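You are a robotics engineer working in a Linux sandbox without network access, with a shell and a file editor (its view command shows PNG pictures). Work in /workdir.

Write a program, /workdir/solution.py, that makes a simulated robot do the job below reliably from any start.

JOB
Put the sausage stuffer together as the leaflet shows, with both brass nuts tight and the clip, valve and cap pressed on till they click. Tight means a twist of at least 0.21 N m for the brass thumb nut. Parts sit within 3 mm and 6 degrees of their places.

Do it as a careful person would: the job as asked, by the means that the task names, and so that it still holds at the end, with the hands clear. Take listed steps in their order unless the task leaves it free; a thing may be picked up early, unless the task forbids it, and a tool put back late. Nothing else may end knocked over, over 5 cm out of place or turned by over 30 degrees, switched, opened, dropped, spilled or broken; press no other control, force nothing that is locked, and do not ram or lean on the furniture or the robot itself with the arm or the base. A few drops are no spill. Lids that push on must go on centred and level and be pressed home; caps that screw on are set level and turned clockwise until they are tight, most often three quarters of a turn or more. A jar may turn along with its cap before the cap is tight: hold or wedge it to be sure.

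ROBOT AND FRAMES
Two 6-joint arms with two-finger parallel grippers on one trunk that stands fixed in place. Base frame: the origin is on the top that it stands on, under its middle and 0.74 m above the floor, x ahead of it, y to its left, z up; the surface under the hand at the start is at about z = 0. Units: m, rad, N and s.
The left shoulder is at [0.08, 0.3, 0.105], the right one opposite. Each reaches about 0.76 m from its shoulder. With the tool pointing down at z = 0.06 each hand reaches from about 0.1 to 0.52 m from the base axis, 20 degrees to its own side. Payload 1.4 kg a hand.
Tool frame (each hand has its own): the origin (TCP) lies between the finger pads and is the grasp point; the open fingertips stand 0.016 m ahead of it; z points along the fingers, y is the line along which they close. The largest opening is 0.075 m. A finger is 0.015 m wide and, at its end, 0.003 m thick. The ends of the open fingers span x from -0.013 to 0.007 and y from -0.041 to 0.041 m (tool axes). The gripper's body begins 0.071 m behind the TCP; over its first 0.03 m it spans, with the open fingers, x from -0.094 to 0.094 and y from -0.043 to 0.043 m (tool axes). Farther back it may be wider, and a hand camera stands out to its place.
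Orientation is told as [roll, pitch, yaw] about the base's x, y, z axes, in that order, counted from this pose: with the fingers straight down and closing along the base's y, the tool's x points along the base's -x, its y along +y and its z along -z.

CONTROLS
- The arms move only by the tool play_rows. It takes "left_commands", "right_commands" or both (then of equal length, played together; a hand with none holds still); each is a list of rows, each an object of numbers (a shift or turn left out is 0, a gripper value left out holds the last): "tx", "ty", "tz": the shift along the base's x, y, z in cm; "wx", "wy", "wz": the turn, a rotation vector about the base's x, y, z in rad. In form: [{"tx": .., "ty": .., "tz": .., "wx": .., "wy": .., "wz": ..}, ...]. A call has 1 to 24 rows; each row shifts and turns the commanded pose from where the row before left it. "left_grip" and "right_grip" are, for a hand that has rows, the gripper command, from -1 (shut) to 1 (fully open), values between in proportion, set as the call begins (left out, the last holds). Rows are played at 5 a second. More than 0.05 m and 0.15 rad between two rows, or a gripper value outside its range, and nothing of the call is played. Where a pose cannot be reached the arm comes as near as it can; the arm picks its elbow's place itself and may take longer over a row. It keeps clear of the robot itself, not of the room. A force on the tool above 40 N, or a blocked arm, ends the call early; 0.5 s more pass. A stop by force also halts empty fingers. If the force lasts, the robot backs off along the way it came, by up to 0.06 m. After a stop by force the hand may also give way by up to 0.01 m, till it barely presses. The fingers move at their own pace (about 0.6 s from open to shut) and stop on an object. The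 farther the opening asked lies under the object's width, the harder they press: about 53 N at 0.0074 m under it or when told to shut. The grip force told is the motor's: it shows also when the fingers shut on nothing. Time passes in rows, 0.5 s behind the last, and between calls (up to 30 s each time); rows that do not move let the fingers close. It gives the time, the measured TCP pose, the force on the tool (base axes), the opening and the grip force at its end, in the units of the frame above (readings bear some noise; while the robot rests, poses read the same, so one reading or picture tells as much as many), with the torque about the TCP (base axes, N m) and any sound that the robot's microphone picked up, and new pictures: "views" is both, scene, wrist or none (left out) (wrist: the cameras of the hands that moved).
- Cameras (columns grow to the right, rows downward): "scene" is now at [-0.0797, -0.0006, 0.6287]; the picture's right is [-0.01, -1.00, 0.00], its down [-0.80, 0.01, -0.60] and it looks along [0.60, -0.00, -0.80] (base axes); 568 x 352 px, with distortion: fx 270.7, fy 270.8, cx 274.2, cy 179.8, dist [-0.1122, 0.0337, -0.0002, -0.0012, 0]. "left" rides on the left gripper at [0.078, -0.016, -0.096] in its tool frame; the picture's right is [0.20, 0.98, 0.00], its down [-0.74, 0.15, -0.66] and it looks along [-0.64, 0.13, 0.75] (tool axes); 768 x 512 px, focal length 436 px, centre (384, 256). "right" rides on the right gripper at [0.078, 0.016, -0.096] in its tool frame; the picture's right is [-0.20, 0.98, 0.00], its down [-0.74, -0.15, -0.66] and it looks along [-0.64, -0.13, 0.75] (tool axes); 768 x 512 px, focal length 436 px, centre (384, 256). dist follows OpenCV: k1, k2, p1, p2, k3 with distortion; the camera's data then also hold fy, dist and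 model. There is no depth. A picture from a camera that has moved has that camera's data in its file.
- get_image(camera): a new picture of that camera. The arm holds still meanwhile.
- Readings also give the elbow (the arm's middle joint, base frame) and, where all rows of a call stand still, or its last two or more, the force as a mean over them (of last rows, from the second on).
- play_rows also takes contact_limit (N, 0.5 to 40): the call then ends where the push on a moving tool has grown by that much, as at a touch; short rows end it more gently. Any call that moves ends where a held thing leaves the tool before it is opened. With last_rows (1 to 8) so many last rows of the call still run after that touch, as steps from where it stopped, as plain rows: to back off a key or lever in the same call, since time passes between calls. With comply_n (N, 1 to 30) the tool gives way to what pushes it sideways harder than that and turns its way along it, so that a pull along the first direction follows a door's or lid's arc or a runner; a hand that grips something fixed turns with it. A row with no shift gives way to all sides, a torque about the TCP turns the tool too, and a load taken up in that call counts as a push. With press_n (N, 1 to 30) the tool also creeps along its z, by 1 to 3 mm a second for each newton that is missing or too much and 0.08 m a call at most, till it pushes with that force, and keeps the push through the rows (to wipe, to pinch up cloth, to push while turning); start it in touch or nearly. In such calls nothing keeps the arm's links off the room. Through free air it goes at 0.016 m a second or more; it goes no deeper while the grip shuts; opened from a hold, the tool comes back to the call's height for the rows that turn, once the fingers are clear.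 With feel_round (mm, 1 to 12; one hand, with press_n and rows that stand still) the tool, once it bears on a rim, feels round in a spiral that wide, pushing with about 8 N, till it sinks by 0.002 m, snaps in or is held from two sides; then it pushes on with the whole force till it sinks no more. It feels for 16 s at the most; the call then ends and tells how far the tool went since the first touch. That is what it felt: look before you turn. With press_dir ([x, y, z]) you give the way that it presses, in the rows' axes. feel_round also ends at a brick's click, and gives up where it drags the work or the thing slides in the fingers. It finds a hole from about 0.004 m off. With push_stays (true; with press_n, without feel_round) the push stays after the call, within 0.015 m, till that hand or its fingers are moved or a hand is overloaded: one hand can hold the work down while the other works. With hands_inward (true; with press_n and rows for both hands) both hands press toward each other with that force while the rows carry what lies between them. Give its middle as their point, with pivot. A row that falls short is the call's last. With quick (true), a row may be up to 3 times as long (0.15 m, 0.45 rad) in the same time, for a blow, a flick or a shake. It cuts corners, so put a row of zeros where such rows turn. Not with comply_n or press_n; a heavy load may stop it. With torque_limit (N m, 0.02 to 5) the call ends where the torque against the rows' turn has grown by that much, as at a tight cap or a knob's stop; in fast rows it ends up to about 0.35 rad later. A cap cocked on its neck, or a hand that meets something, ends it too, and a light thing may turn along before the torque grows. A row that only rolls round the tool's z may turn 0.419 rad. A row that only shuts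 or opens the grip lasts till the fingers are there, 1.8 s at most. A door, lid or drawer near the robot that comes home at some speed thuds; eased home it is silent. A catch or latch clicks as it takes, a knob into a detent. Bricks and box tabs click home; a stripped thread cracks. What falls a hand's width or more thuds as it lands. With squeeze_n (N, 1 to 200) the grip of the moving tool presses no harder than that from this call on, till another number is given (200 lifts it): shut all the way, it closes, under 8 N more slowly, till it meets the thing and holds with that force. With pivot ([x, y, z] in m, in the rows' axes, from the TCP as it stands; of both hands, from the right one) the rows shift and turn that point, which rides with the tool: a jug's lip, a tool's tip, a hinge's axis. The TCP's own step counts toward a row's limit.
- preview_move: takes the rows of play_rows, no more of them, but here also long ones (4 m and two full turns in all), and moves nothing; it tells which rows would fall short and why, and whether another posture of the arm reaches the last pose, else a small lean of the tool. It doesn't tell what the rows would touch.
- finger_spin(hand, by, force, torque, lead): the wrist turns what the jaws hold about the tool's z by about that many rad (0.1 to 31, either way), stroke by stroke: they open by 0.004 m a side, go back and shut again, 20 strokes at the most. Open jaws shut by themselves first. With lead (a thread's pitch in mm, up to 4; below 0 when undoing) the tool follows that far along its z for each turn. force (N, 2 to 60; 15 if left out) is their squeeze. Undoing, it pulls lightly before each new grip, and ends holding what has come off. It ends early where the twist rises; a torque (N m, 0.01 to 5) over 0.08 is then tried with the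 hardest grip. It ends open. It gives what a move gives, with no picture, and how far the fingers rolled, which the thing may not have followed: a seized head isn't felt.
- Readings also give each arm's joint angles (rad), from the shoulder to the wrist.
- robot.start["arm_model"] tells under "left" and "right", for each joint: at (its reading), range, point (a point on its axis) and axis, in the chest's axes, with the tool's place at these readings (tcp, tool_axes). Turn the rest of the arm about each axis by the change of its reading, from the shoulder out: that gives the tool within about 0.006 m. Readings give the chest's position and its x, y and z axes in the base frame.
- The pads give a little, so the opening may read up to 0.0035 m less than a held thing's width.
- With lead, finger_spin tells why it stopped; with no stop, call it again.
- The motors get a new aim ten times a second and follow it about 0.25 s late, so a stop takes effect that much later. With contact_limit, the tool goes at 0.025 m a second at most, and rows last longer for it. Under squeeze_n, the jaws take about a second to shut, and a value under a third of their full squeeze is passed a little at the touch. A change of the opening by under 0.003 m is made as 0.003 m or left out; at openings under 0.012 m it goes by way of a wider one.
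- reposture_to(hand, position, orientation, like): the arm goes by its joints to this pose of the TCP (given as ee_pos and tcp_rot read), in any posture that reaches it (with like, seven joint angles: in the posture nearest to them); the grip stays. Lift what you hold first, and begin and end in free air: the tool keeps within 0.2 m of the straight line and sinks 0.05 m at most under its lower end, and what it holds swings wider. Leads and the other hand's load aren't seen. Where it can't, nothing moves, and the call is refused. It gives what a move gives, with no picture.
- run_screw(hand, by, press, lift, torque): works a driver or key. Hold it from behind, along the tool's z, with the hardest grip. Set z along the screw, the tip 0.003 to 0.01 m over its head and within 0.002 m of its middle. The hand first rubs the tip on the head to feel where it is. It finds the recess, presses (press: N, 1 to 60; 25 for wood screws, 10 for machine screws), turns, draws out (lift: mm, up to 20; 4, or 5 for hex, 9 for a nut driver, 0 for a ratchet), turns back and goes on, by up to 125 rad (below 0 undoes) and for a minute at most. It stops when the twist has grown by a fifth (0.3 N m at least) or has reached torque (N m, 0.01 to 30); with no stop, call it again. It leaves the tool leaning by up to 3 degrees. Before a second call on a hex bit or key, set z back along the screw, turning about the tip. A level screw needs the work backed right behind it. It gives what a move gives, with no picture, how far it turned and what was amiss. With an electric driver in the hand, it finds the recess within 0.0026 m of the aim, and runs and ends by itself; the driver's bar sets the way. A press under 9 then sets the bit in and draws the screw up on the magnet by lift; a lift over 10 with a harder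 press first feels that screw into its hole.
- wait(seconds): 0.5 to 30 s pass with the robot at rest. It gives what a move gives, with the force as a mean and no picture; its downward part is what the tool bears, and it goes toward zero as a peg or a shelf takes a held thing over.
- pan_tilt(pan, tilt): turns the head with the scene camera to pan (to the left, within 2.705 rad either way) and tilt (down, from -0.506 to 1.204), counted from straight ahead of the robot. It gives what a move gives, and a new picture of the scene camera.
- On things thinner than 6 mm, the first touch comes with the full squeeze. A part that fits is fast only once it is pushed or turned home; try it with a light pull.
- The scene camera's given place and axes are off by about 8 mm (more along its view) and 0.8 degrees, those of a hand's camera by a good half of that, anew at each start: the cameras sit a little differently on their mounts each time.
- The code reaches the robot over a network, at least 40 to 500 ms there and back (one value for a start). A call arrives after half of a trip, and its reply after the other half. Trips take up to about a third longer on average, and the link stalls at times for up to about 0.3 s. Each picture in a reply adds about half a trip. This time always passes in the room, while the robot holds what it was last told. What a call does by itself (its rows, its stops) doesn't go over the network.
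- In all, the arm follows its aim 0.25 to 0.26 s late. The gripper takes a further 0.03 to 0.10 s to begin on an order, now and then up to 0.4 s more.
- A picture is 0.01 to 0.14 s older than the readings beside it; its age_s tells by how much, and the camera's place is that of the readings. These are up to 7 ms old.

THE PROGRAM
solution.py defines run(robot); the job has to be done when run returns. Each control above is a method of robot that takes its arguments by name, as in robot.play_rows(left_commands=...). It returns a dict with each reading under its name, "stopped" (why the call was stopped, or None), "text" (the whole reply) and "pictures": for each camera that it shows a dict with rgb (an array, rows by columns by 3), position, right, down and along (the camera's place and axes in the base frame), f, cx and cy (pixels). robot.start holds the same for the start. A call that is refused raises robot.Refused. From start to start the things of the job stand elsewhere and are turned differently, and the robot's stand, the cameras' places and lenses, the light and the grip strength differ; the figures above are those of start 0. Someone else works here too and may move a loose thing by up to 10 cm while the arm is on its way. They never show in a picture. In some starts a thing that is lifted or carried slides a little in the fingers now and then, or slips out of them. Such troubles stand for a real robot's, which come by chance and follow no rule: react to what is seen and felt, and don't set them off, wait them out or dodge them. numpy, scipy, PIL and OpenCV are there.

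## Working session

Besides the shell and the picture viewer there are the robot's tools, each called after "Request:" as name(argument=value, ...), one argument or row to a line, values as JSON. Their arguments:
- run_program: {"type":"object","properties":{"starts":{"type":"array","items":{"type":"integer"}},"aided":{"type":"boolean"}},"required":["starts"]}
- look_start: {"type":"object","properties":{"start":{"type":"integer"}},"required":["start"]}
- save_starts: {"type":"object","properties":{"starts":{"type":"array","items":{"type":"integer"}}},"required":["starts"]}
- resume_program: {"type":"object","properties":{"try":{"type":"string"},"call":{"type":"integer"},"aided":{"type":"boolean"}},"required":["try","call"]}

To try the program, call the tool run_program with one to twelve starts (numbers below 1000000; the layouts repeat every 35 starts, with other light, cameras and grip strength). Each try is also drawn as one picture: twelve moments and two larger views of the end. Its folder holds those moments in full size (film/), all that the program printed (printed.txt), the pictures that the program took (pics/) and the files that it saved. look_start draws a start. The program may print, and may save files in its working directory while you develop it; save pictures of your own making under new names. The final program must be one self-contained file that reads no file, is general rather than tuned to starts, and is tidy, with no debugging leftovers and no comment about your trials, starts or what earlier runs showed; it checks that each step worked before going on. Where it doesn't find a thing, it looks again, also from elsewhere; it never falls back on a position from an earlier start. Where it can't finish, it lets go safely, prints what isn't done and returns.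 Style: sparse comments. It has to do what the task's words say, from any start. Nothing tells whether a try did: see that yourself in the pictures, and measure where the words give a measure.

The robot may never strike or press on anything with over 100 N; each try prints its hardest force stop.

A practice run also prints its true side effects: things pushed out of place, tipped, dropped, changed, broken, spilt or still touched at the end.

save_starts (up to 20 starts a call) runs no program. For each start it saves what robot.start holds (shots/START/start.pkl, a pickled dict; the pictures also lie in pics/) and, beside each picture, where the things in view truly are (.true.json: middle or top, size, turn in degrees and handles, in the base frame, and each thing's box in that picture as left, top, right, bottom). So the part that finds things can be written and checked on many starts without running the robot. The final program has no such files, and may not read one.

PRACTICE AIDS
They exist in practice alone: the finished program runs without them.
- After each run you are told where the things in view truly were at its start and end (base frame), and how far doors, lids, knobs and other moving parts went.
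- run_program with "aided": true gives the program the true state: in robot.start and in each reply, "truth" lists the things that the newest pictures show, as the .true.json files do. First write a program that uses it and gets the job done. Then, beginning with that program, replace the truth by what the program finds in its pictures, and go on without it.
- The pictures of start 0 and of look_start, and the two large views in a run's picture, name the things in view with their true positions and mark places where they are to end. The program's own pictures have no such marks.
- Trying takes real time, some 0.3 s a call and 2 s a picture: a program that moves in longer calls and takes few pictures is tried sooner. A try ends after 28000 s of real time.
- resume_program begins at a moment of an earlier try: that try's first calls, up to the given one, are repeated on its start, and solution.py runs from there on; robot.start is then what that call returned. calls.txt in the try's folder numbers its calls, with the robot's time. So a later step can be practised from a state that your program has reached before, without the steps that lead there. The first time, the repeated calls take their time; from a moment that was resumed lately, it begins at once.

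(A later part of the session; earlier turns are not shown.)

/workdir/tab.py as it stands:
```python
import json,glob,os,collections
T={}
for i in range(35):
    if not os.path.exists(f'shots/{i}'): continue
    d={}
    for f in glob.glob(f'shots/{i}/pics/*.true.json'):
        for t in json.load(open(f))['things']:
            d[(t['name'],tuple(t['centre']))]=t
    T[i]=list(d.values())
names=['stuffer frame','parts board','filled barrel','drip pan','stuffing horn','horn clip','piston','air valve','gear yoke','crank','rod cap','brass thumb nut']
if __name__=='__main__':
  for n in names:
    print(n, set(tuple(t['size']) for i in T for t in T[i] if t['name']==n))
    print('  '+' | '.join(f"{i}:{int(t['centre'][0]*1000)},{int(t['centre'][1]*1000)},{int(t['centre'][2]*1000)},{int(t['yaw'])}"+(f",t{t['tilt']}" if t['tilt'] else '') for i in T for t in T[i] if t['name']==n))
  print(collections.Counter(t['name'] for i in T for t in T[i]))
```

```bash
cd /workdir; ls -R runs/003_start0 | head -70 | tr '\n' ' '; head -c 2200 runs/003_start0/printed.txt; echo; cat runs/003_start0/calls.txt | cut -c1-200
```

```text
runs/003_start0: calls.txt film film.png log.pkl pics printed.txt solution.py  runs/003_start0/film: 00_0s.png 01_0s.png 02_2s.png 03_2s.png 04_2s.png 05_2s.png 06_8s.png 07_8s.png 08_8s.png 09_8s.png 10_8s.png 11_8s.png  runs/003_start0/pics: 000_left.json 000_left.png 000_right.json 000_right.png 000_scene.json 000_scene.png 002_left.json 002_left.png 002_scene.json 002_scene.png 003_left.json 003_left.png 004_left.json 004_left.png 005_left.json 005_left.png 009_scene.json 009_scene.png left err [  9.4  19.9 -81.8] [-0.45 11.63 -0.43] None [-1.4, 0.1, -3.1] 1.6
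time_s: 1.6
left_ee_pos: [0.3894, 0.2699, 0.2382]
left_tcp_rot: [-0.009, -0.297, -0.004]
left_ft_force: [-1.4, 0.1, -3.1]
left_ft_torque: [-0.02, -0.04, -0.06]
left_width: 0.0751
left_grasp_force: 0.0
left_joint angles: [0.089, 0.229, 0.0, 1.091, 1.524, 1.588, 0.082]
left_elbow: [0.1401, 0.2931, 0.3621]
left hand out of reach, approached as far as the arm can: row 5 (row 5: joint 4 at its end (1 is at the shoulder); short by 0.029 m and 0.07 rad)
right_ee_pos: [0.3995, -0.2966, 0.1306]
right_tcp_rot: [0.007, -0.007, -0.011]
right_ft_force: [0.0, -0.1, -0.3]
right_ft_torque: [0.0, 0.03, 0.0]
right_width: 0.0751
right_grasp_force: 0.1
right_joint angles: [0.003, 0.435, 0.0, 1.271, 1.429, 1.564, 0.014]
right_elbow: [0.1912, -0.299, 0.345]
left joints allow a turn about the tool's z of: [2.269, -2.094]
chest position: [-0.0002, -0.0, 0.105]
chest axes: [[1.0, 0.0, 0.0], [0.0, 1.0, 0.0], [0.0, 0.0, 1.0]]
head pan, tilt: [-0.007, 0.927]
left err [-104.7  117.7  -76.3] [ 0.13 10.39  6.24] None [-4.9, 1.5, -5.1] 2.3
time_s: 2.3
left_ee_pos: [0.3953, 0.2577, 0.2437]
left_tcp_rot: [-0.012, -0.319, -0.016]
left_ft_force: [-4.9, 1.5, -5.1]
left_ft_torque: [-0.03, 0.01, -0.03]
left_width: 0.0751
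left_grasp_force: 0.0
left_joint angles: [0.122, 0.248, 0.0, 1.047, 1.527, 1.592, 0.101]
left_elbow: [0.1441, 0.29, 0.3609]
left hand out of reach, approached as far as the arm can: row 1 (row 1: joint 4 at its end (1 is at the shoulder); short by 0.01 m and 0.0 rad)
right_ee_pos: [0.3995, -0.2966, 0.1306]
right_tcp_rot: [0.007, -0.007, -0.011]
right_ft_force: [-0.8, 0.3, -0.3]
right_ft_torque: [0.01, -0.03, 0.0]
right_width: 0.0751
right_grasp_force: 0.0
right_joint angles: [0.003, 0.435, 0.0, 1.271, 1.429, 1.564, 0.014]
right_elbow: [0.1912, -0.299, 0.345]
left joints allow a turn about the tool's z of: [2.269, -1.92]
chest position: [-0.0002, -0.0, 0.105]
chest axes: [[1.0, 0.0, 0.0], [0.0, 1.0, 0.0], [0.0, 0.0, 1.0]]
head pan, tilt: [-0.007, 0.927]
{'stopped': None, 'time_s': 2.3, 'left_ee_pos': [0.3953, 0.2577, 0.2437], 'left_tcp_rot': [-0.012, -0.319, -0.016], 'left_ft_force': [-4.9, 1.5, -5.1], 'left_f
1 1.6 s play_rows
2 2.3 s play_rows
3 3.8 s play_rows
4 4.5 s play_rows
5 5.3 s play_rows
6 6.1 s play_rows
7 6.9 s play_rows
8 6.9 s preview_move
9 8.2 s pan_tilt
```

```bash
cd /workdir; python3 -c "
from PIL import Image
im=Image.open('runs/003_start0/pics/005_left.png').rotate(180).resize((1536,1024),Image.LANCZOS); im.save('/tmp/m.png')"
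```

```text
(no output)
```

View /tmp/m.png

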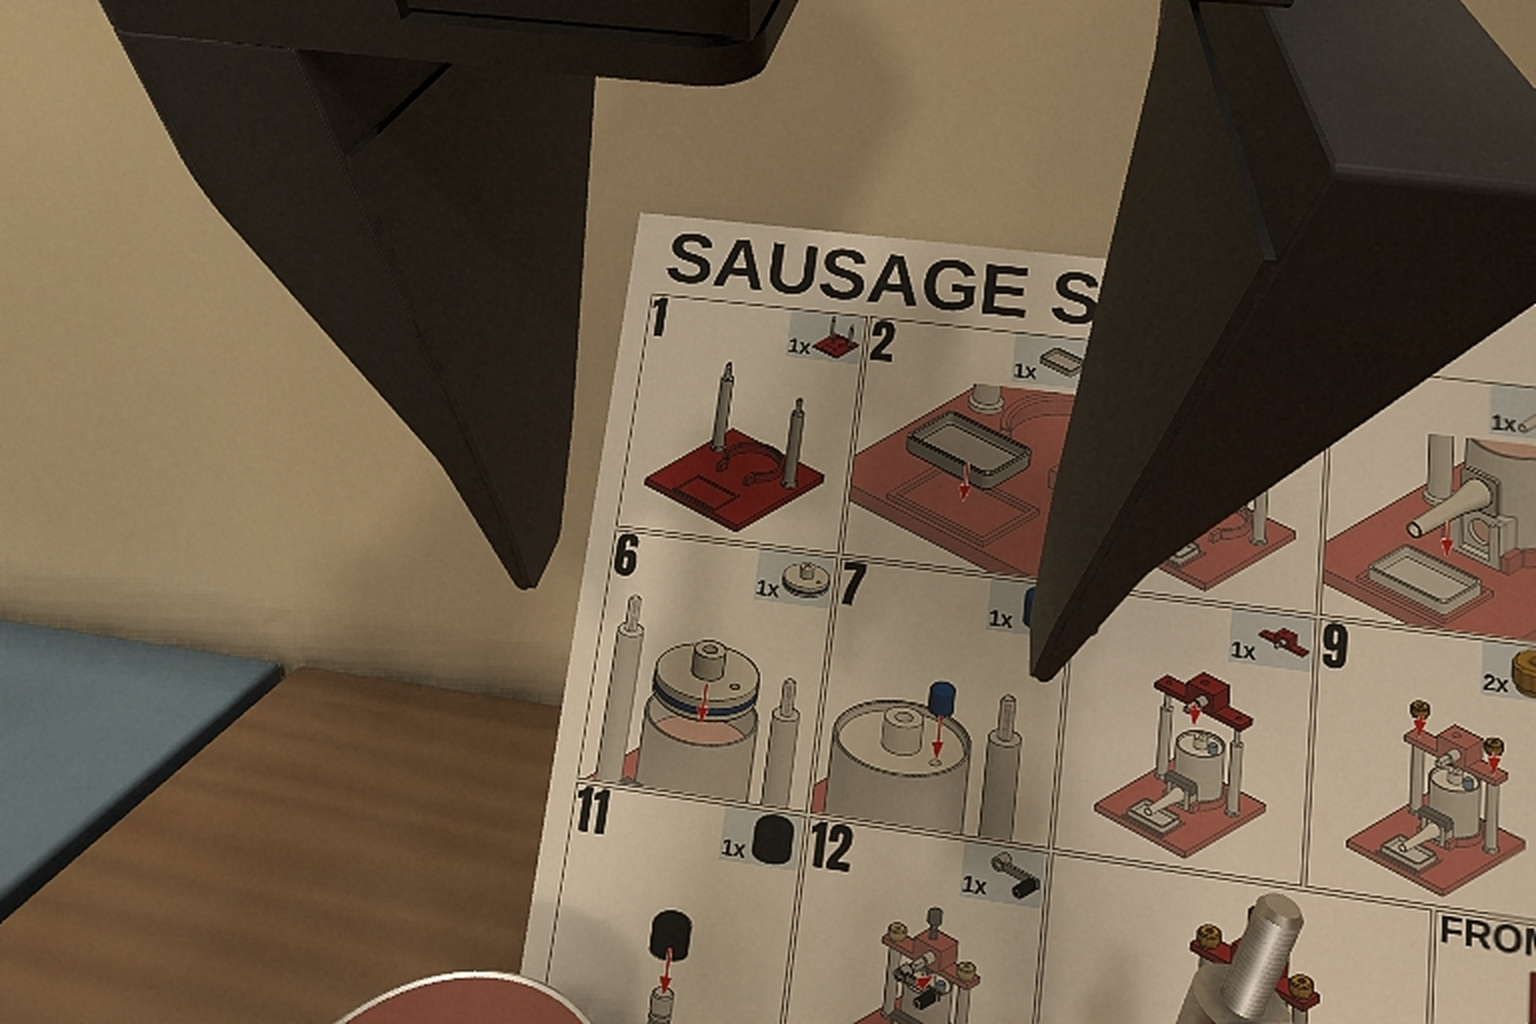

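```bash
mkdir -p /workdir/src /workdir/dev; cd /workdir
cat > dev/fitfk.py <<'E'
import pickle,glob,numpy as np
from scipy.spatial.transform import Rotation as Rot
from scipy.optimize import least_squares
R0=np.diag([-1.,1,-1])
def Rr(a,t): return Rot.from_euler(a,t).as_matrix()
def fk(q,s,P):
    R=Rr('z',-s*q[0]); p=np.array([P[0],s*P[1],P[2]])+R@[P[3],0,0]
    R=R@Rr('y',q[1]); p=p+R@[0,0,P[4]]
    R=R@Rr('y',q[3]); p=p+R@[P[5],0,P[6]]
    R=R@Rr('y',q[4]); p=p+R@[P[10],0,P[7]]
    R=R@Rr('x',-s*(q[5]-np.pi/2))@Rr('z',-s*q[6]); p=p+R@[P[8],0,P[9]]
    return p,R
P0=np.array([.06,.3,.105,.02,.264,-.06,.245,.0741,.044,.167,0])
for f in sorted(glob.glob('shots/*/start.pkl'))[:5]:
    s=pickle.load(open(f,'rb'))
    for h,sg in(('left',1),('right',-1)):
        m=s['arm_model'][h]; p,R=fk(m['at'],sg,P0)
        print(np.round((p-[0,0,.105]-m['tcp'])*1000,2),np.round(Rot.from_matrix(R@np.array(m['tool_axes'])).as_rotvec(),4),m['point'][0],s['chest position'])
for s in pickle.load(open('runs/003_start0/log.pkl','rb')):
    p,R=fk(s['left_joint angles'],1,P0)
    print(np.round((p-s['left_ee_pos'])*1000,1),np.round(Rot.from_matrix(R@(Rot.from_euler('xyz',s['left_tcp_rot']).as_matrix()@R0).T).as_rotvec(),4))
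    if 'left' in s.get('pictures',{}):
        c=s['pictures']['left']; Rt=Rot.from_euler('xyz',s['left_tcp_rot']).as_matrix()@R0
        print('   cam',np.round(Rt.T@(c['position']-np.array(s['left_ee_pos'])),4),np.round(Rt.T@np.array([c['right'],c['down'],c['along']]).T,4).T.tolist())
for i in range(8):
    s=pickle.load(open(f'shots/{i}/start.pkl','rb'))
    for h in('left','right'):
        c=s['pictures'][h]; Rt=Rot.from_euler('xyz',s[h+'_tcp_rot']).as_matrix()@R0
        print(i,h,np.round(Rt.T@(c['position']-np.array(s[h+'_ee_pos'])),4),np.round(Rt.T@np.array([c['right'],c['along']]).T,3).T.tolist(),c['f'],c['cx'],c['cy'],c.get('dist'))
    c=s['pictures']['scene']; print('  scene',c['position'],c['f'],c['cx'],c['cy'],s['head pan, tilt'],s['left_ee_pos'],s['right_ee_pos'])
E
python3 dev/fitfk.py
```

```text
[-0.01  0.05 -0.9 ] [-0.      0.0002  0.0001] [0.06, 0.3, -0.0409] [-0.0002, -0.0, 0.105]
[ 0.02  0.06 -0.82] [ 0.  0. -0.] [0.06, -0.3, -0.0409] [-0.0002, -0.0, 0.105]
[ 0.02 -0.05 -0.84] [ 0.  0. -0.] [0.06, 0.3, -0.0409] [-0.0, -0.0001, 0.1049]
[ 0.04  0.01 -0.81] [-0.     -0.     -0.0001] [0.06, -0.3, -0.0409] [-0.0, -0.0001, 0.1049]
[-0.07 -0.01 -0.8 ] [0. 0. 0.] [0.06, 0.3, -0.0409] [-0.0001, -0.0, 0.1048]
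[ 0.04  0.07 -0.83] [-0.      0.0001  0.0002] [0.06, -0.3, -0.0409] [-0.0001, -0.0, 0.1048]
[ 0.02 -0.02 -0.86] [ 0.0001 -0.0002  0.0001] [0.06, 0.3, -0.0409] [-0.0001, -0.0, 0.1052]
[-0.02 -0.01 -0.84] [ 0.0001 -0.0001 -0.0001] [0.06, -0.3, -0.0409] [-0.0001, -0.0, 0.1052]
[ 0.08  0.02 -0.87] [-0.0001 -0.0001  0.    ] [0.06, 0.3, -0.0409] [-0.0, -0.0001, 0.105]
[ 0.06 -0.01 -0.81] [-0.0001 -0.0001 -0.    ] [0.06, -0.3, -0.0409] [-0.0, -0.0001, 0.105]
[ 0.4 -0.1 -0.6] [ 0.001  -0.001   0.0011]
[ 0.5  0.2 -1. ] [-0.0003 -0.001   0.0003]
   cam [ 0.0784 -0.0157 -0.0957] [[0.2025, 0.9792, 0.0019], [-0.7374, 0.1538, -0.6577], [-0.6443, 0.1318, 0.7532]]
[-0.1 -0.  -1.1] [-0.0006  0.0017  0.0003]
   cam [ 0.0785 -0.016  -0.0965] [[0.2029, 0.9792, 0.0007], [-0.738, 0.1533, -0.6572], [-0.6436, 0.1328, 0.7538]]
[-0.2  0.1 -0.6] [ 0.0007  0.0005 -0.001 ]
   cam [ 0.0784 -0.016  -0.0964] [[0.2023, 0.9793, 0.0008], [-0.7382, 0.153, -0.657], [-0.6435, 0.1323, 0.7538]]
[ 0.2 -0.4 -1.5] [0.0012 0.0026 0.0004]
   cam [ 0.0782 -0.0164 -0.0962] [[0.2028, 0.9792, 0.0001], [-0.7383, 0.153, -0.6568], [-0.6432, 0.1331, 0.754]]
[ 0.   0.1 -0.4] [-0.0005 -0.0001 -0.0006]
[ 0.5  0.3 -1.1] [ 0.0001 -0.0013 -0.0002]
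0 left [ 0.0783 -0.0161 -0.0962] [[0.203, 0.979, 0.0], [-0.643, 0.133, 0.754]] 436.4 384.0 256.0 None
0 right [ 0.0782  0.0161 -0.0967] [[-0.203, 0.979, -0.0], [-0.643, -0.133, 0.754]] 436.4 384.0 256.0 None
  scene [-7.970e-02 -6.000e-04  6.287e-01] 270.7 274.2 179.8 [-0.007, 0.927] [0.3999, 0.2965, 0.1321] [0.3994, -0.2968, 0.1306]
1 left [ 0.0784 -0.0161 -0.0962] [[0.202, 0.979, -0.002], [-0.642, 0.134, 0.755]] 436.4 384.0 256.0 None
1 right [ 0.0785  0.0163 -0.0965] [[-0.202, 0.979, -0.001], [-0.643, -0.132, 0.754]] 436.4 384.0 256.0 None
  scene [-0.0889 -0.0168  0.6206] 296.2 274.2 179.8 [-0.232, 1.031] [0.3994, 0.2963, 0.1162] [0.3993, -0.2965, 0.1309]
2 left [ 0.0782 -0.0164 -0.0961] [[0.203, 0.979, -0.001], [-0.644, 0.135, 0.753]] 436.4 384.0 256.0 None
2 right [ 0.0782  0.0162 -0.0966] [[-0.203, 0.979, -0.001], [-0.644, -0.133, 0.753]] 436.4 384.0 256.0 None
  scene [-0.0916  0.0265  0.6208] 293.8 274.2 179.8 [0.37, 1.028] [0.3994, 0.2969, 0.1326] [0.3995, -0.2966, 0.1308]
3 left [ 0.0781 -0.0161 -0.0961] [[0.202, 0.979, -0.0], [-0.642, 0.133, 0.755]] 436.4 384.0 256.0 None
3 right [ 0.0782  0.0163 -0.0967] [[-0.203, 0.979, 0.001], [-0.643, -0.134, 0.754]] 436.4 384.0 256.0 None
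  scene [-0.079  -0.0013  0.6295] 249.4 274.2 179.8 [-0.016, 0.916] [0.4, 0.2962, 0.1303] [0.3996, -0.2967, 0.1303]
4 left [ 0.0782 -0.0162 -0.0962] [[0.202, 0.979, -0.0], [-0.643, 0.133, 0.754]] 436.4 384.0 256.0 None
4 right [ 0.0782  0.0164 -0.0967] [[-0.203, 0.979, -0.001], [-0.643, -0.132, 0.754]] 436.4 384.0 256.0 None
  scene [-0.0897 -0.0064  0.6183] 282.4 274.2 179.8 [-0.091, 1.063] [0.3995, 0.2964, 0.1303] [0.3996, -0.297, 0.1307]
5 left [ 0.0782 -0.0158 -0.0958] [[0.205, 0.979, 0.0], [-0.642, 0.134, 0.755]] 436.4 384.0 256.0 None
5 right [ 0.0782  0.0163 -0.0968] [[-0.202, 0.979, -0.0], [-0.642, -0.132, 0.755]] 436.4 384.0 256.0 None
  scene [-0.0821 -0.0013  0.6257] 245.3 274.2 179.8 [-0.017, 0.963] [0.3991, 0.2966, 0.1228] [0.3995, -0.2971, 0.1306]
6 left [ 0.0788 -0.016  -0.0957] [[0.202, 0.979, -0.0], [-0.643, 0.133, 0.755]] 436.4 384.0 256.0 None
6 right [ 0.0783  0.0161 -0.0969] [[-0.204, 0.979, -0.001], [-0.644, -0.133, 0.754]] 436.4 384.0 256.0 None
  scene [-0.0787  0.0035  0.6299] 260.5 274.2 179.8 [0.042, 0.911] [0.3998, 0.2965, 0.1303] [0.3995, -0.2973, 0.1306]
7 left [ 0.0782 -0.0162 -0.0964] [[0.204, 0.979, -0.0], [-0.643, 0.134, 0.754]] 436.4 384.0 256.0 None
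7 right [ 0.0784  0.0161 -0.0969] [[-0.201, 0.979, -0.001], [-0.644, -0.132, 0.754]] 436.4 384.0 256.0 None
  scene [-0.0767  0.0009  0.6324] 305.8 274.2 179.8 [0.01, 0.88] [0.3998, 0.2967, 0.1298] [0.3996, -0.2967, 0.1304]
```

```bash
cd /workdir; cat > dev/base0.py <<'E'
import numpy as np, pickle, cv2
from scipy.spatial.transform import Rotation as Rot
R0=np.diag([-1.,1,-1])
SIDE={'left':1,'right':-1}
LO=np.array([-2.58309,-1.53589,0.03491,-1.53589,0.03491,-2.05949]);HI=np.array([3.01942,2.05949,3.05433,1.53589,3.10669,2.05949])
def rx(t): c,s=np.cos(t),np.sin(t); return np.array([[1,0,0],[0,c,-s],[0,s,c]])
def ry(t): c,s=np.cos(t),np.sin(t); return np.array([[c,0,s],[0,1,0],[-s,0,c]])
def rz(t): c,s=np.cos(t),np.sin(t); return np.array([[c,-s,0],[s,c,0],[0,0,1]])
def rpy2R(r): return Rot.from_euler('xyz',r).as_matrix()@R0
TOOL=np.array([.044,0,.1662])
def fk(h,q):
    s=SIDE[h]
    R=rz(-s*q[0]); p=np.array([.06,s*.3,.105])+R@[.02,0,0]
    R=R@ry(q[1]); p=p+R@[0,0,.264]
    R=R@ry(q[2]); p=p+R@[-.06,0,.245]
    R=R@ry(q[3]); p=p+R@[0,0,.0741]
    R=R@rx(-s*(q[4]-np.pi/2))@rz(-s*q[5])
    return p+R@TOOL,R
def ik(h,p,R):
    s=SIDE[h]; w=np.array(p)-R@TOOL-[.06,s*.3,.105]
    a=np.arctan2(w[1],w[0]); M=rz(-a)@R
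    b=-np.arcsin(np.clip(M[1,2],-1,1)); f=np.arctan2(M[0,2],M[2,2])%(2*np.pi); g=np.arctan2(M[1,0],M[1,1])
    u=np.hypot(w[0],w[1])-.02-.0741*np.sin(f); v=w[2]-.0741*np.cos(f)
    l2=np.hypot(.06,.245); c=(u*u+v*v-.264**2-l2**2)/(2*.264*l2)
    if abs(c)>1: return None
    e=np.arccos(c); q2=np.arctan2(u,v)-np.arctan2(l2*np.sin(e),.264+l2*c); q3=e+np.arctan2(.06,.245)
    return np.array([-s*a,q2,q3,f-q2-q3,np.pi/2-s*b,-s*g])
def margin(q): return -1 if q is None else min((q-LO).min(),(HI-q).min())
CAMP={'left':np.array([.0783,-.0161,-.0962]),'right':np.array([.0783,.0162,-.0967])}
def camR(h):
    s=SIDE[h]; x=np.array([s*.203,.979,0]); z=np.array([-.643,s*.133,.754]); x/=np.linalg.norm(x); z-=x*(x@z); z/=np.linalg.norm(z)
    return np.array([x,np.cross(z,x),z]).T
class A:
    def __init__(s,robot):
        s.r=robot; s.last=robot.start; s.log=[]
    def pose(s,h): return np.array(s.last[h+'_ee_pos']), rpy2R(s.last[h+'_tcp_rot'])
    def q(s,h): return np.array(s.last[h+'_joint angles'])[[0,1,3,4,5,6]]
    def call(s,name,**kw):
        s.last=getattr(s.r,name)(**kw); s.log.append((name,kw,s.last)); return s.last
    def rows(s,poses):
        out=[]
        for (p0,Ra),(p1,Rb) in zip(poses,poses[1:]):
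            d=(p1-p0)*100; w=Rot.from_matrix(Rb@Ra.T).as_rotvec()
            out.append(dict(tx=d[0],ty=d[1],tz=d[2],wx=w[0],wy=w[1],wz=w[2]))
        return out
    def go(s,h,p,R,views='none',grip=None,say=True):
        q1=ik(h,p,R)
        if margin(q1)<0.02: print('unreachable',h,p,q1); return False
        q0=ik(h,*s.pose(h))
        for n in range(2,100):
            rows=s.rows([fk(h,q0+(q1-q0)*t) for t in np.linspace(0,1,n)])
            if all(np.linalg.norm([r['tx'],r['ty'],r['tz']])<4 and np.linalg.norm([r['wx'],r['wy'],r['wz']])<.13 for r in rows): break
        rows+=[{'tx':0}]
        for i in range(0,len(rows),24):
            kw={h+'_commands':rows[i:i+24],'views':views if i+24>=len(rows) else 'none'}
            if grip is not None: kw[h+'_grip']=grip
            s.call('play_rows',**kw)
        q,Rq=s.pose(h)
        if say: print(len(s.log),h,'err',np.round((q-p)*1000,1),np.round(np.degrees(Rot.from_matrix(Rq@R.T).as_rotvec()),2),s.last['stopped'],s.last[h+'_ft_force'],s.last['time_s'])
        return True
    def dump(s): pickle.dump(s.log,open('log.pkl','wb'))
E
cat > /tmp/t.py <<'E'
import sys; sys.path.insert(0,'dev')
from base0 import *
s=pickle.load(open('shots/0/start.pkl','rb')); c=s['pictures']['scene']
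print(ik('left',s['left_ee_pos'],rpy2R(s['left_tcp_rot'])),ik('right',s['right_ee_pos'],rpy2R(s['right_tcp_rot'])))
K=np.array([[c['f'],0,c['cx']],[0,c['fy'],c['cy']],[0,0,1]]);Rc=np.array([c['right'],c['down'],c['along']]).T
for u in[(178,140),(317,140),(176,41),(318,40)]:
    x=cv2.undistortPoints(np.array([[u]],float),K,c['dist']).ravel(); d=Rc@[*x,1]
    print([np.round(c['position']+d*(z-c['position'][2])/d[2],3) for z in(0,.2,.25,.3)])
for z in(.05,.1,.15,.17,.19,.21,.23,.25,.28):
  row=[]
  for r in(.2,.25,.3,.35,.4,.45,.5):
    for pit in np.arange(0,1.6,.01):
        if margin(ik('left',[.06+r,.3,z],rpy2R([0,-pit,0])))>0.03: break
    row.append(round(np.degrees(pit)))
  print(z,row)
E
python3 /tmp/t.py
```

```text
[0.00423536 0.43525878 1.26306718 1.43514828 1.56190299 0.01323546] [0.00409578 0.43337796 1.27192125 1.42918858 1.56390279 0.01509577]
[array([0.561, 0.314, 0.   ]), array([0.357, 0.214, 0.2  ]), array([0.306, 0.189, 0.25 ]), array([0.255, 0.164, 0.3  ])]
[array([ 0.555, -0.146,  0.   ]), array([ 0.353, -0.1  ,  0.2  ]), array([ 0.303, -0.088,  0.25 ]), array([ 0.252, -0.077,  0.3  ])]
[array([1.275, 0.485, 0.   ]), array([0.844, 0.331, 0.2  ]), array([0.736, 0.292, 0.25 ]), array([0.629, 0.254, 0.3  ])]
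[array([ 1.267, -0.231,  0.   ]), array([ 0.839, -0.158,  0.2  ]), array([ 0.732, -0.139,  0.25 ]), array([ 0.624, -0.121,  0.3  ])]
0.05 [0, 0, 0, 0, 0, 1, 11]
0.1 [0, 0, 0, 0, 0, 7, 16]
0.15 [0, 0, 0, 2, 7, 14, 22]
0.17 [0, 0, 2, 6, 11, 17, 25]
0.19 [6, 5, 6, 10, 14, 20, 28]
0.21 [11, 10, 11, 14, 18, 23, 32]
0.23 [17, 15, 15, 17, 21, 26, 34]
0.25 [22, 19, 19, 21, 25, 30, 38]
0.28 [29, 26, 26, 28, 30, 36, 43]
```

```bash
cd /workdir; cat dev/base0.py - > solution.py <<'E'
def campose(h,c,pit,yaw):
    R=rpy2R([0,-pit,yaw]); return np.array(c)-R@CAMP[h],R
def run(robot):
    a=A(robot)
    a.go('left',[0.36,0.3,0.3],rpy2R([0,-0.7,0]),grip=-1)
    for y in(0.24,0.14,0.04):
        a.go('left',*campose('left',[0.46,y,0.26],1.0,-0.15),views='wrist')
        a.go('left',*campose('left',[0.47,y,0.23],0.65,-0.15),views='wrist')
    a.go('left',[0.36,0.3,0.3],rpy2R([0,-0.7,0]))
    a.go('right',[0.36,-0.3,0.3],rpy2R([0,-0.7,0]),grip=-1)
    for y in(-0.07,0.02):
        a.go('right',*campose('right',[0.46,y,0.26],1.0,0.15),views='wrist')
        a.go('right',*campose('right',[0.47,y,0.23],0.65,0.15),views='wrist')
    a.go('right',*campose('right',[0.45,-0.08,0.15],0.75,0.25),views='wrist')
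    a.go('right',[0.36,-0.2,0.3],rpy2R([0,-0.7,0]))
    a.go('right',[0.33,-0.2,0.12],rpy2R([0,0,0]))
    for d in [dict(tx=0)]*2+[dict(tx=.1)]*8+[dict(tx=-.1)]*8+[dict(tz=.1)]*8+[dict(tz=-.1)]*8+[dict(ty=.1)]*8+[dict(ty=-.1)]*8:
        r=a.call('play_rows',right_commands=[d]); print(d,r['right_ee_pos'],r['right_tcp_rot'],r['right_ft_force'],r['time_s'])
    a.dump()
E
```

```text
(no output)
```

Request:
run_program(
  starts=[0],
)

```text
start 0: the program ran to its end; ended at 58 s after 60 calls; force stops 0; side effects: none; picture: runs/004_start0/film.png
truly, at the start (base frame, m): stuffer frame middle [0.425, 0.046, 0.086], turned -2.0 degrees; drip pan middle [0.255, 0.012, 0.007], turned -5.0 degrees; filled barrel middle [0.467, 0.246, 0.048], turned -77.0 degrees; stuffing horn middle [0.379, 0.367, 0.012], turned -93.0 degrees; piston middle [0.237, 0.126, 0.018], turned 121.0 degrees; gear yoke middle [0.262, -0.166, 0.023], turned -84.0 degrees; toothed rod middle [0.438, -0.12, 0.075], turned -90.0 degrees; crank middle [0.324, -0.339, 0.01], turned -69.0 degrees; horn clip middle [0.311, 0.419, 0.009], turned -173.0 degrees; air valve middle [0.5, -0.181, 0.007], turned -84.0 degrees; brass thumb nut middle [0.537, -0.255, 0.009], turned 56.0 degrees; brass thumb nut middle [0.363, -0.104, 0.009], turned 28.0 degrees; rod cap middle [0.361, -0.167, 0.011], turned 161.0 degrees; parts board middle [0.438, -0.225, 0.017], turned -90.0 degrees; drying arm middle [0.398, -0.497, 0.019], turned -90.0 degrees; drying arm middle [0.438, -0.497, 0.019], turned -90.0 degrees
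truly, at the end (base frame, m): stuffer frame middle [0.425, 0.046, 0.086], turned -2.0 degrees; drip pan middle [0.255, 0.012, 0.007], turned -5.0 degrees; filled barrel middle [0.467, 0.246, 0.048], turned -77.0 degrees; stuffing horn middle [0.379, 0.367, 0.012], turned -93.0 degrees; piston middle [0.237, 0.126, 0.018], turned 121.0 degrees; gear yoke middle [0.262, -0.166, 0.023], turned -84.0 degrees; toothed rod middle [0.438, -0.12, 0.075], turned -90.0 degrees; crank middle [0.324, -0.339, 0.01], turned -69.0 degrees; horn clip middle [0.311, 0.419, 0.009], turned -173.0 degrees; air valve middle [0.5, -0.181, 0.007], turned -84.0 degrees; brass thumb nut middle [0.363, -0.104, 0.009], turned 28.0 degrees; rod cap middle [0.361, -0.167, 0.011], turned 161.0 degrees; parts board middle [0.438, -0.225, 0.017], turned -90.0 degrees; drying arm middle [0.318, -0.497, 0.019], turned -90.0 degrees; drying arm middle [0.358, -0.497, 0.019], turned -90.0 degrees; drying arm middle [0.398, -0.497, 0.019], turned -90.0 degrees
201] [-0.018, 0.004, -0.009] [-1.7, -0.5, -3.3] 36.1
{'tz': 0.1} [0.328, -0.2027, 0.1209] [-0.018, 0.004, -0.007] [-0.6, 0.2, -1.3] 36.9
{'tz': 0.1} [0.3284, -0.203, 0.1224] [-0.018, 0.004, -0.009] [-0.8, 0.3, -2.3] 37.6
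{'tz': 0.1} [0.3278, -0.2029, 0.1229] [-0.018, 0.004, -0.009] [2.5, 0.5, -0.8] 38.4
{'tz': 0.1} [0.3279, -0.2027, 0.1246] [-0.018, 0.004, -0.007] [-0.6, -0.4, -2.9] 39.1
{'tz': 0.1} [0.3277, -0.2027, 0.1254] [-0.018, 0.004, -0.007] [-0.9, -1.0, -3.0] 39.9
{'tz': -0.1} [0.3276, -0.2023, 0.1254] [-0.018, 0.004, -0.007] [-0.8, -0.2, -2.1] 40.7
{'tz': -0.1} [0.3277, -0.2026, 0.1252] [-0.018, 0.004, -0.007] [2.9, 1.1, 1.5] 41.4
{'tz': -0.1} [0.327, -0.2032, 0.1241] [-0.017, 0.007, -0.009] [3.3, 1.1, 1.6] 42.2
{'tz': -0.1} [0.3265, -0.2029, 0.1236] [-0.019, 0.009, -0.007] [2.1, -0.1, 1.9] 42.9
{'tz': -0.1} [0.3258, -0.203, 0.1224] [-0.019, 0.01, -0.007] [3.6, 1.2, 2.2] 43.7
{'tz': -0.1} [0.3263, -0.203, 0.1217] [-0.019, 0.009, -0.007] [2.2, 0.0, 0.9] 44.4
{'tz': -0.1} [0.3268, -0.2027, 0.1205] [-0.017, 0.009, -0.007] [2.2, 0.5, 1.0] 45.2
{'tz': -0.1} [0.3268, -0.2025, 0.1196] [-0.017, 0.009, -0.007] [1.9, 0.6, 1.3] 46.0
{'ty': 0.1} [0.3262, -0.2019, 0.1191] [-0.019, 0.009, -0.005] [2.5, -0.1, 1.6] 46.7
{'ty': 0.1} [0.326, -0.201, 0.1189] [-0.019, 0.009, -0.005] [-3.6, -1.7, -2.1] 47.5
{'ty': 0.1} [0.3259, -0.2004, 0.1189] [-0.017, 0.009, -0.005] [-3.9, -1.8, -2.0] 48.2
{'ty': 0.1} [0.3257, -0.1989, 0.1192] [-0.017, 0.007, -0.005] [-4.4, -2.4, -3.1] 49.0
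{'ty': 0.1} [0.3261, -0.1981, 0.1195] [-0.017, 0.007, -0.005] [-5.4, -2.5, -1.6] 49.7
{'ty': 0.1} [0.3266, -0.1964, 0.1196] [-0.017, 0.005, -0.006] [-4.8, -2.8, -1.6] 50.5
{'ty': 0.1} [0.3277, -0.1954, 0.12] [-0.016, 0.004, -0.006] [-4.1, -2.4, -1.6] 51.2
{'ty': 0.1} [0.3278, -0.1951, 0.1199] [-0.016, 0.004, -0.006] [-3.0, -1.2, 0.5] 52.0
{'ty': -0.1} [0.3268, -0.1955, 0.1191] [-0.017, 0.005, -0.006] [2.2, 0.1, 2.0] 52.8
{'ty': -0.1} [0.3271, -0.1961, 0.1196] [-0.017, 0.005, -0.007] [1.0, 0.2, -0.3] 53.5
{'ty': -0.1} [0.3272, -0.1969, 0.1194] [-0.017, 0.005, -0.01] [3.1, 0.2, 0.7] 54.3
{'ty': -0.1} [0.3264, -0.1978, 0.1186] [-0.017, 0.009, -0.012] [4.6, 1.6, 1.2] 55.0
{'ty': -0.1} [0.3262, -0.1985, 0.1184] [-0.017, 0.01, -0.014] [3.7, 2.4, 2.3] 55.8
{'ty': -0.1} [0.326, -0.1995, 0.1178] [-0.018, 0.012, -0.017] [3.0, 2.1, 1.0] 56.7
{'ty': -0.1} [0.3268, -0.2014, 0.1178] [-0.017, 0.012, -0.021] [2.7, 2.4, -0.6] 57.5
{'ty': -0.1} [0.3269, -0.2022, 0.1183] [-0.017, 0.01, -0.021] [4.6, 1.6, 1.2] 58.2
```

```bash
cd /workdir; head -40 runs/004_start0/printed.txt | cut -c1-110; cat > /tmp/t.py <<'E'
import sys; sys.path.insert(0,'dev')
from base0 import *
L=pickle.load(open('runs/004_start0/log.pkl','rb'))
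P=[(h,c) for n,k,r in L for h,c in r.get('pictures',{}).items()]
out=[]
for h,c in P:
    # leaflet plane
    o=np.array([0.63,0.32,0.30]); ex=np.array([0,-1.,0]); ey=np.array([-0.235,0,-0.972]); sc=1/3300
    Rc=np.array([c['right'],c['down'],c['along']]); K=np.array([[c['f'],0,384],[0,c['f'],256],[0,0,1]])
    H=K@Rc@np.array([ex*sc,ey*sc,o-c['position']]).T
    out.append(cv2.warpPerspective(c['rgb'][...,::-1],H,(1600,1050),flags=cv2.INTER_CUBIC|cv2.WARP_INVERSE_MAP))
for i,o in enumerate(out): cv2.imwrite(f'/tmp/lf{i}.png',o)
cv2.imwrite('/tmp/m.png',np.vstack([np.hstack([cv2.resize(o,(400,262),interpolation=cv2.INTER_AREA) for o in (out+out)[i:i+4]]) for i in(0,4,8)]))
E
python3 /tmp/t.py
```

```text
1 left err [-2.9 -1.  -1.2] [-0.53  0.8   0.25] None [2.6, -1.3, 4.1] 2.0
2 left err [0.4 2.8 0.8] [0.51 0.04 0.6 ] None [-4.1, 1.0, -2.5] 4.2
3 left err [ 5.1 -0.7  4.8] [-0.53 -2.01 -0.01] None [-8.4, 1.5, -4.4] 5.6
4 left err [ -4.   -0.6 -10.2] [ 1.    2.27 -1.27] None [3.3, -0.3, 0.4] 7.2
unreachable left [0.59160458 0.1379041  0.20080283] None
unreachable left [0.58427711 0.03750019 0.2739101 ] None
unreachable left [0.59160458 0.0379041  0.20080283] None
5 left err [ 6.4 -0.4  7.6] [-0.19 -2.01  1.42] None [-2.0, -0.2, -3.8] 9.6
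6 right err [-2.1  0.5 -1.2] [ 0.49  0.8  -0.23] None [1.3, 1.8, 0.0] 11.6
7 right err [-0.1 -1.1  2.1] [-0.74 -0.24  0.91] None [-8.1, -4.3, -4.8] 14.1
unreachable right [ 0.59191871 -0.06795776  0.20040479] None
unreachable right [0.58470807 0.02246381 0.27363995] None
unreachable right [0.59191871 0.02204224 0.20040479] None
8 right err [ 0.6 -2.9 -2.4] [-0.74  0.17 -1.25] None [6.6, 3.7, 2.6] 15.7
9 right err [5.  4.3 2.6] [ 0.7  -1.49  1.29] None [3.1, 1.0, 3.6] 18.2
10 right err [-0.7 -1.7  0.4] [-0.92 -0.23 -0.23] None [-0.3, 0.1, 1.4] 20.2
{'tx': 0} [0.329, -0.2019, 0.1201] [-0.016, -0.002, -0.005] [1.1, 0.2, 1.5] 20.9
{'tx': 0} [0.329, -0.202, 0.12] [-0.016, -0.002, -0.005] [0.0, 0.0, 1.2] 21.7
{'tx': 0.1} [0.3291, -0.2021, 0.1199] [-0.016, -0.002, -0.005] [-1.4, -0.4, 1.0] 22.4
{'tx': 0.1} [0.3293, -0.2024, 0.1191] [-0.017, 0.002, -0.007] [-4.1, -1.3, -2.6] 23.2
{'tx': 0.1} [0.3307, -0.2026, 0.1193] [-0.016, 0.0, -0.009] [-5.1, -1.8, -2.9] 23.9
{'tx': 0.1} [0.3307, -0.2026, 0.1193] [-0.016, 0.0, -0.009] [-4.8, -1.7, -2.5] 24.7
{'tx': 0.1} [0.3328, -0.2024, 0.1195] [-0.016, -0.002, -0.01] [-5.6, -1.3, -1.8] 25.5
{'tx': 0.1} [0.3338, -0.2023, 0.1192] [-0.016, -0.002, -0.01] [-5.7, -1.8, -2.2] 26.2
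{'tx': 0.1} [0.3351, -0.2019, 0.1191] [-0.016, 0.0, -0.012] [-4.8, -0.8, -2.7] 27.0
{'tx': 0.1} [0.3359, -0.2019, 0.1192] [-0.016, 0.0, -0.012] [-4.7, -0.2, -1.4] 27.7
{'tx': -0.1} [0.3349, -0.2018, 0.1182] [-0.017, 0.002, -0.01] [2.1, 0.3, 1.2] 28.5
{'tx': -0.1} [0.3341, -0.202, 0.1179] [-0.017, 0.004, -0.01] [3.5, 1.3, 1.1] 29.2
{'tx': -0.1} [0.3335, -0.2018, 0.1181] [-0.017, 0.005, -0.011] [5.9, 1.3, 1.6] 30.0
{'tx': -0.1} [0.3326, -0.202, 0.1181] [-0.017, 0.005, -0.009] [5.5, 2.3, 2.2] 30.7
{'tx': -0.1} [0.3317, -0.2021, 0.1181] [-0.017, 0.005, -0.009] [5.4, 1.8, 0.4] 31.5
{'tx': -0.1} [0.3304, -0.2024, 0.1182] [-0.017, 0.007, -0.009] [4.8, 1.2, 0.9] 32.2
{'tx': -0.1} [0.3294, -0.2027, 0.1185] [-0.017, 0.007, -0.009] [5.2, 1.2, 1.8] 33.0
{'tx': -0.1} [0.3282, -0.2022, 0.1185] [-0.017, 0.007, -0.007] [5.7, 1.0, 1.9] 33.9
{'tz': 0.1} [0.3274, -0.2032, 0.1189] [-0.017, 0.007, -0.009] [4.1, 1.9, 1.5] 34.6
{'tz': 0.1} [0.3279, -0.2028, 0.1196] [-0.018, 0.005, -0.007] [-1.5, -1.1, -2.0] 35.4
{'tz': 0.1} [0.328, -0.203, 0.1201] [-0.018, 0.004, -0.009] [-1.7, -0.5, -3.3] 36.1
{'tz': 0.1} [0.328, -0.2027, 0.1209] [-0.018, 0.004, -0.007] [-0.6, 0.2, -1.3] 36.9
{'tz': 0.1} [0.3284, -0.203, 0.1224] [-0.018, 0.004, -0.009] [-0.8, 0.3, -2.3] 37.6
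{'tz': 0.1} [0.3278, -0.2029, 0.1229] [-0.018, 0.004, -0.009] [2.5, 0.5, -0.8] 38.4Traceback (most recent call last):
  File "/tmp/t.py", line 13, in <module>
    cv2.imwrite('/tmp/m.png',np.vstack([np.hstack([cv2.resize(o,(400,262),interpolation=cv2.INTER_AREA) for o in (out+out)[i:i+4]]) for i in(0,4,8)]))
                             ~~~~~~~~~^^^^^^^^^^^^^^^^^^^^^^^^^^^^^^^^^^^^^^^^^^^^^^^^^^^^^^^^^^^^^^^^^^^^^^^^^^^^^^^^^^^^^^^^^^^^^^^^^^^^^^^^^^^^^^^
    return _nx.concatenate(arrs, 0, dtype=dtype, casting=casting)
           ~~~~~~~~~~~~~~~^^^^^^^^^^^^^^^^^^^^^^^^^^^^^^^^^^^^^^^
ValueError: all the input array dimensions except for the concatenation axis must match exactly, but along dimension 1, the array at index 0 has size 1600 and the array at index 2 has size 800
```

View /tmp/m.png

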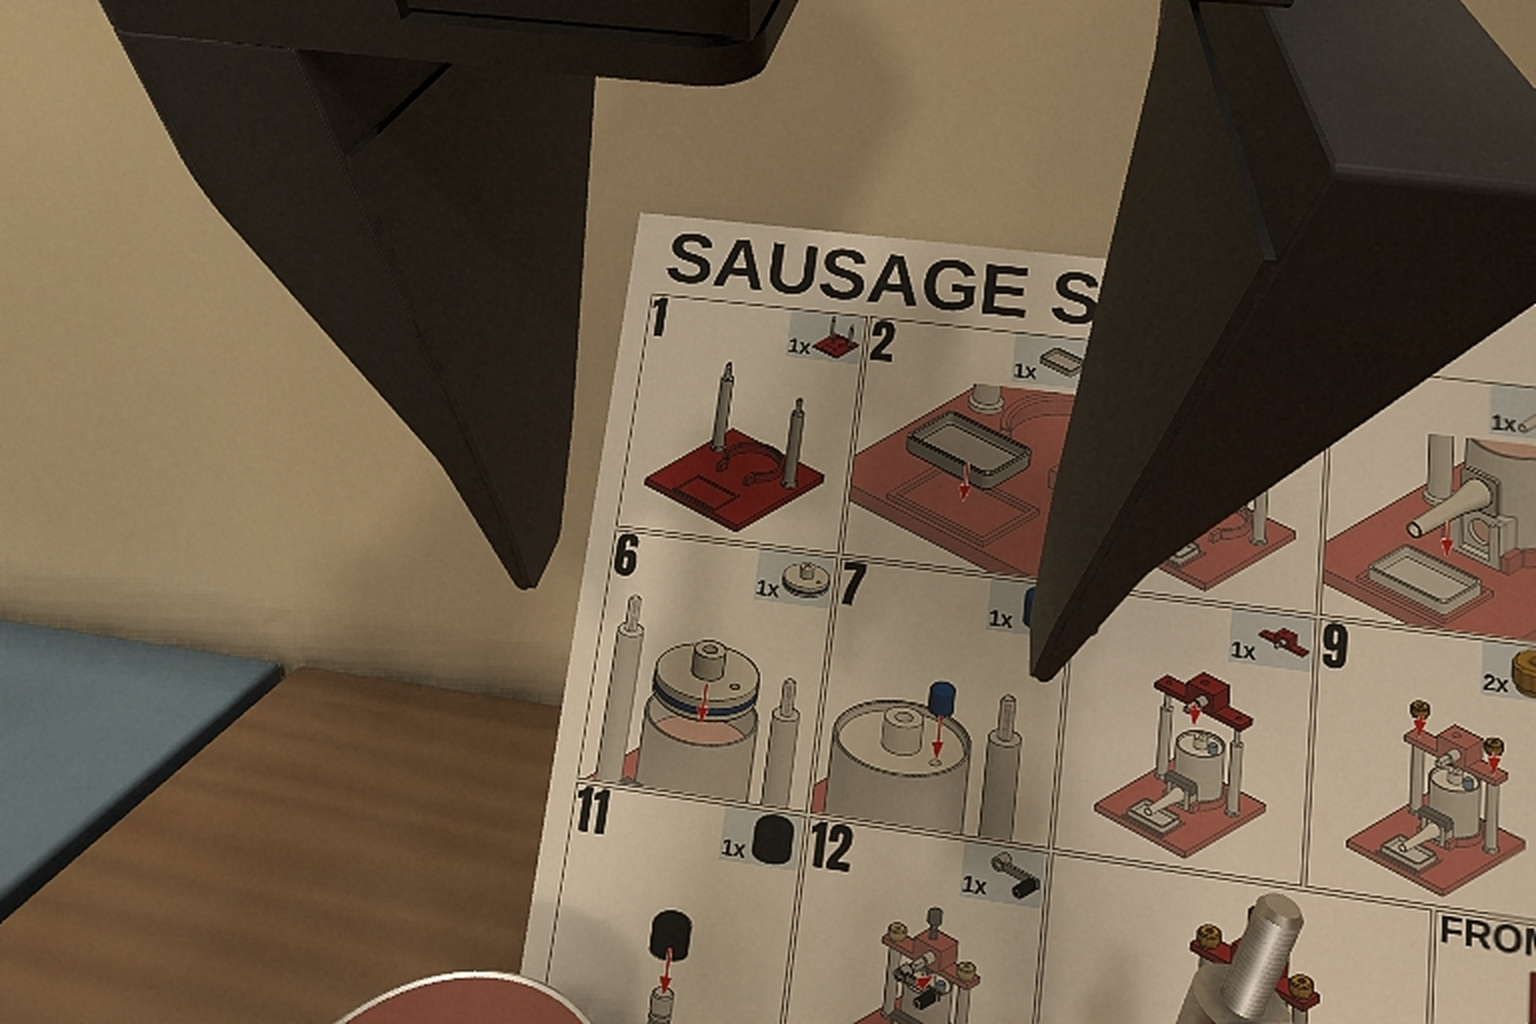

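```bash
cd /workdir; python3 -c "
import cv2,numpy as np
a=cv2.imread('/tmp/lf3.png'); b=cv2.imread('/tmp/lf4.png');c=cv2.imread('/tmp/lf2.png')
cv2.imwrite('/tmp/m.png',np.vstack([np.hstack([cv2.resize(x,(800,525),interpolation=cv2.INTER_AREA) for x in (c,a)]),np.hstack([cv2.resize(x,(800,525),interpolation=cv2.INTER_AREA) for x in (cv2.imread('/tmp/lf1.png'),b)])]))"
```

```text
(no output)
```

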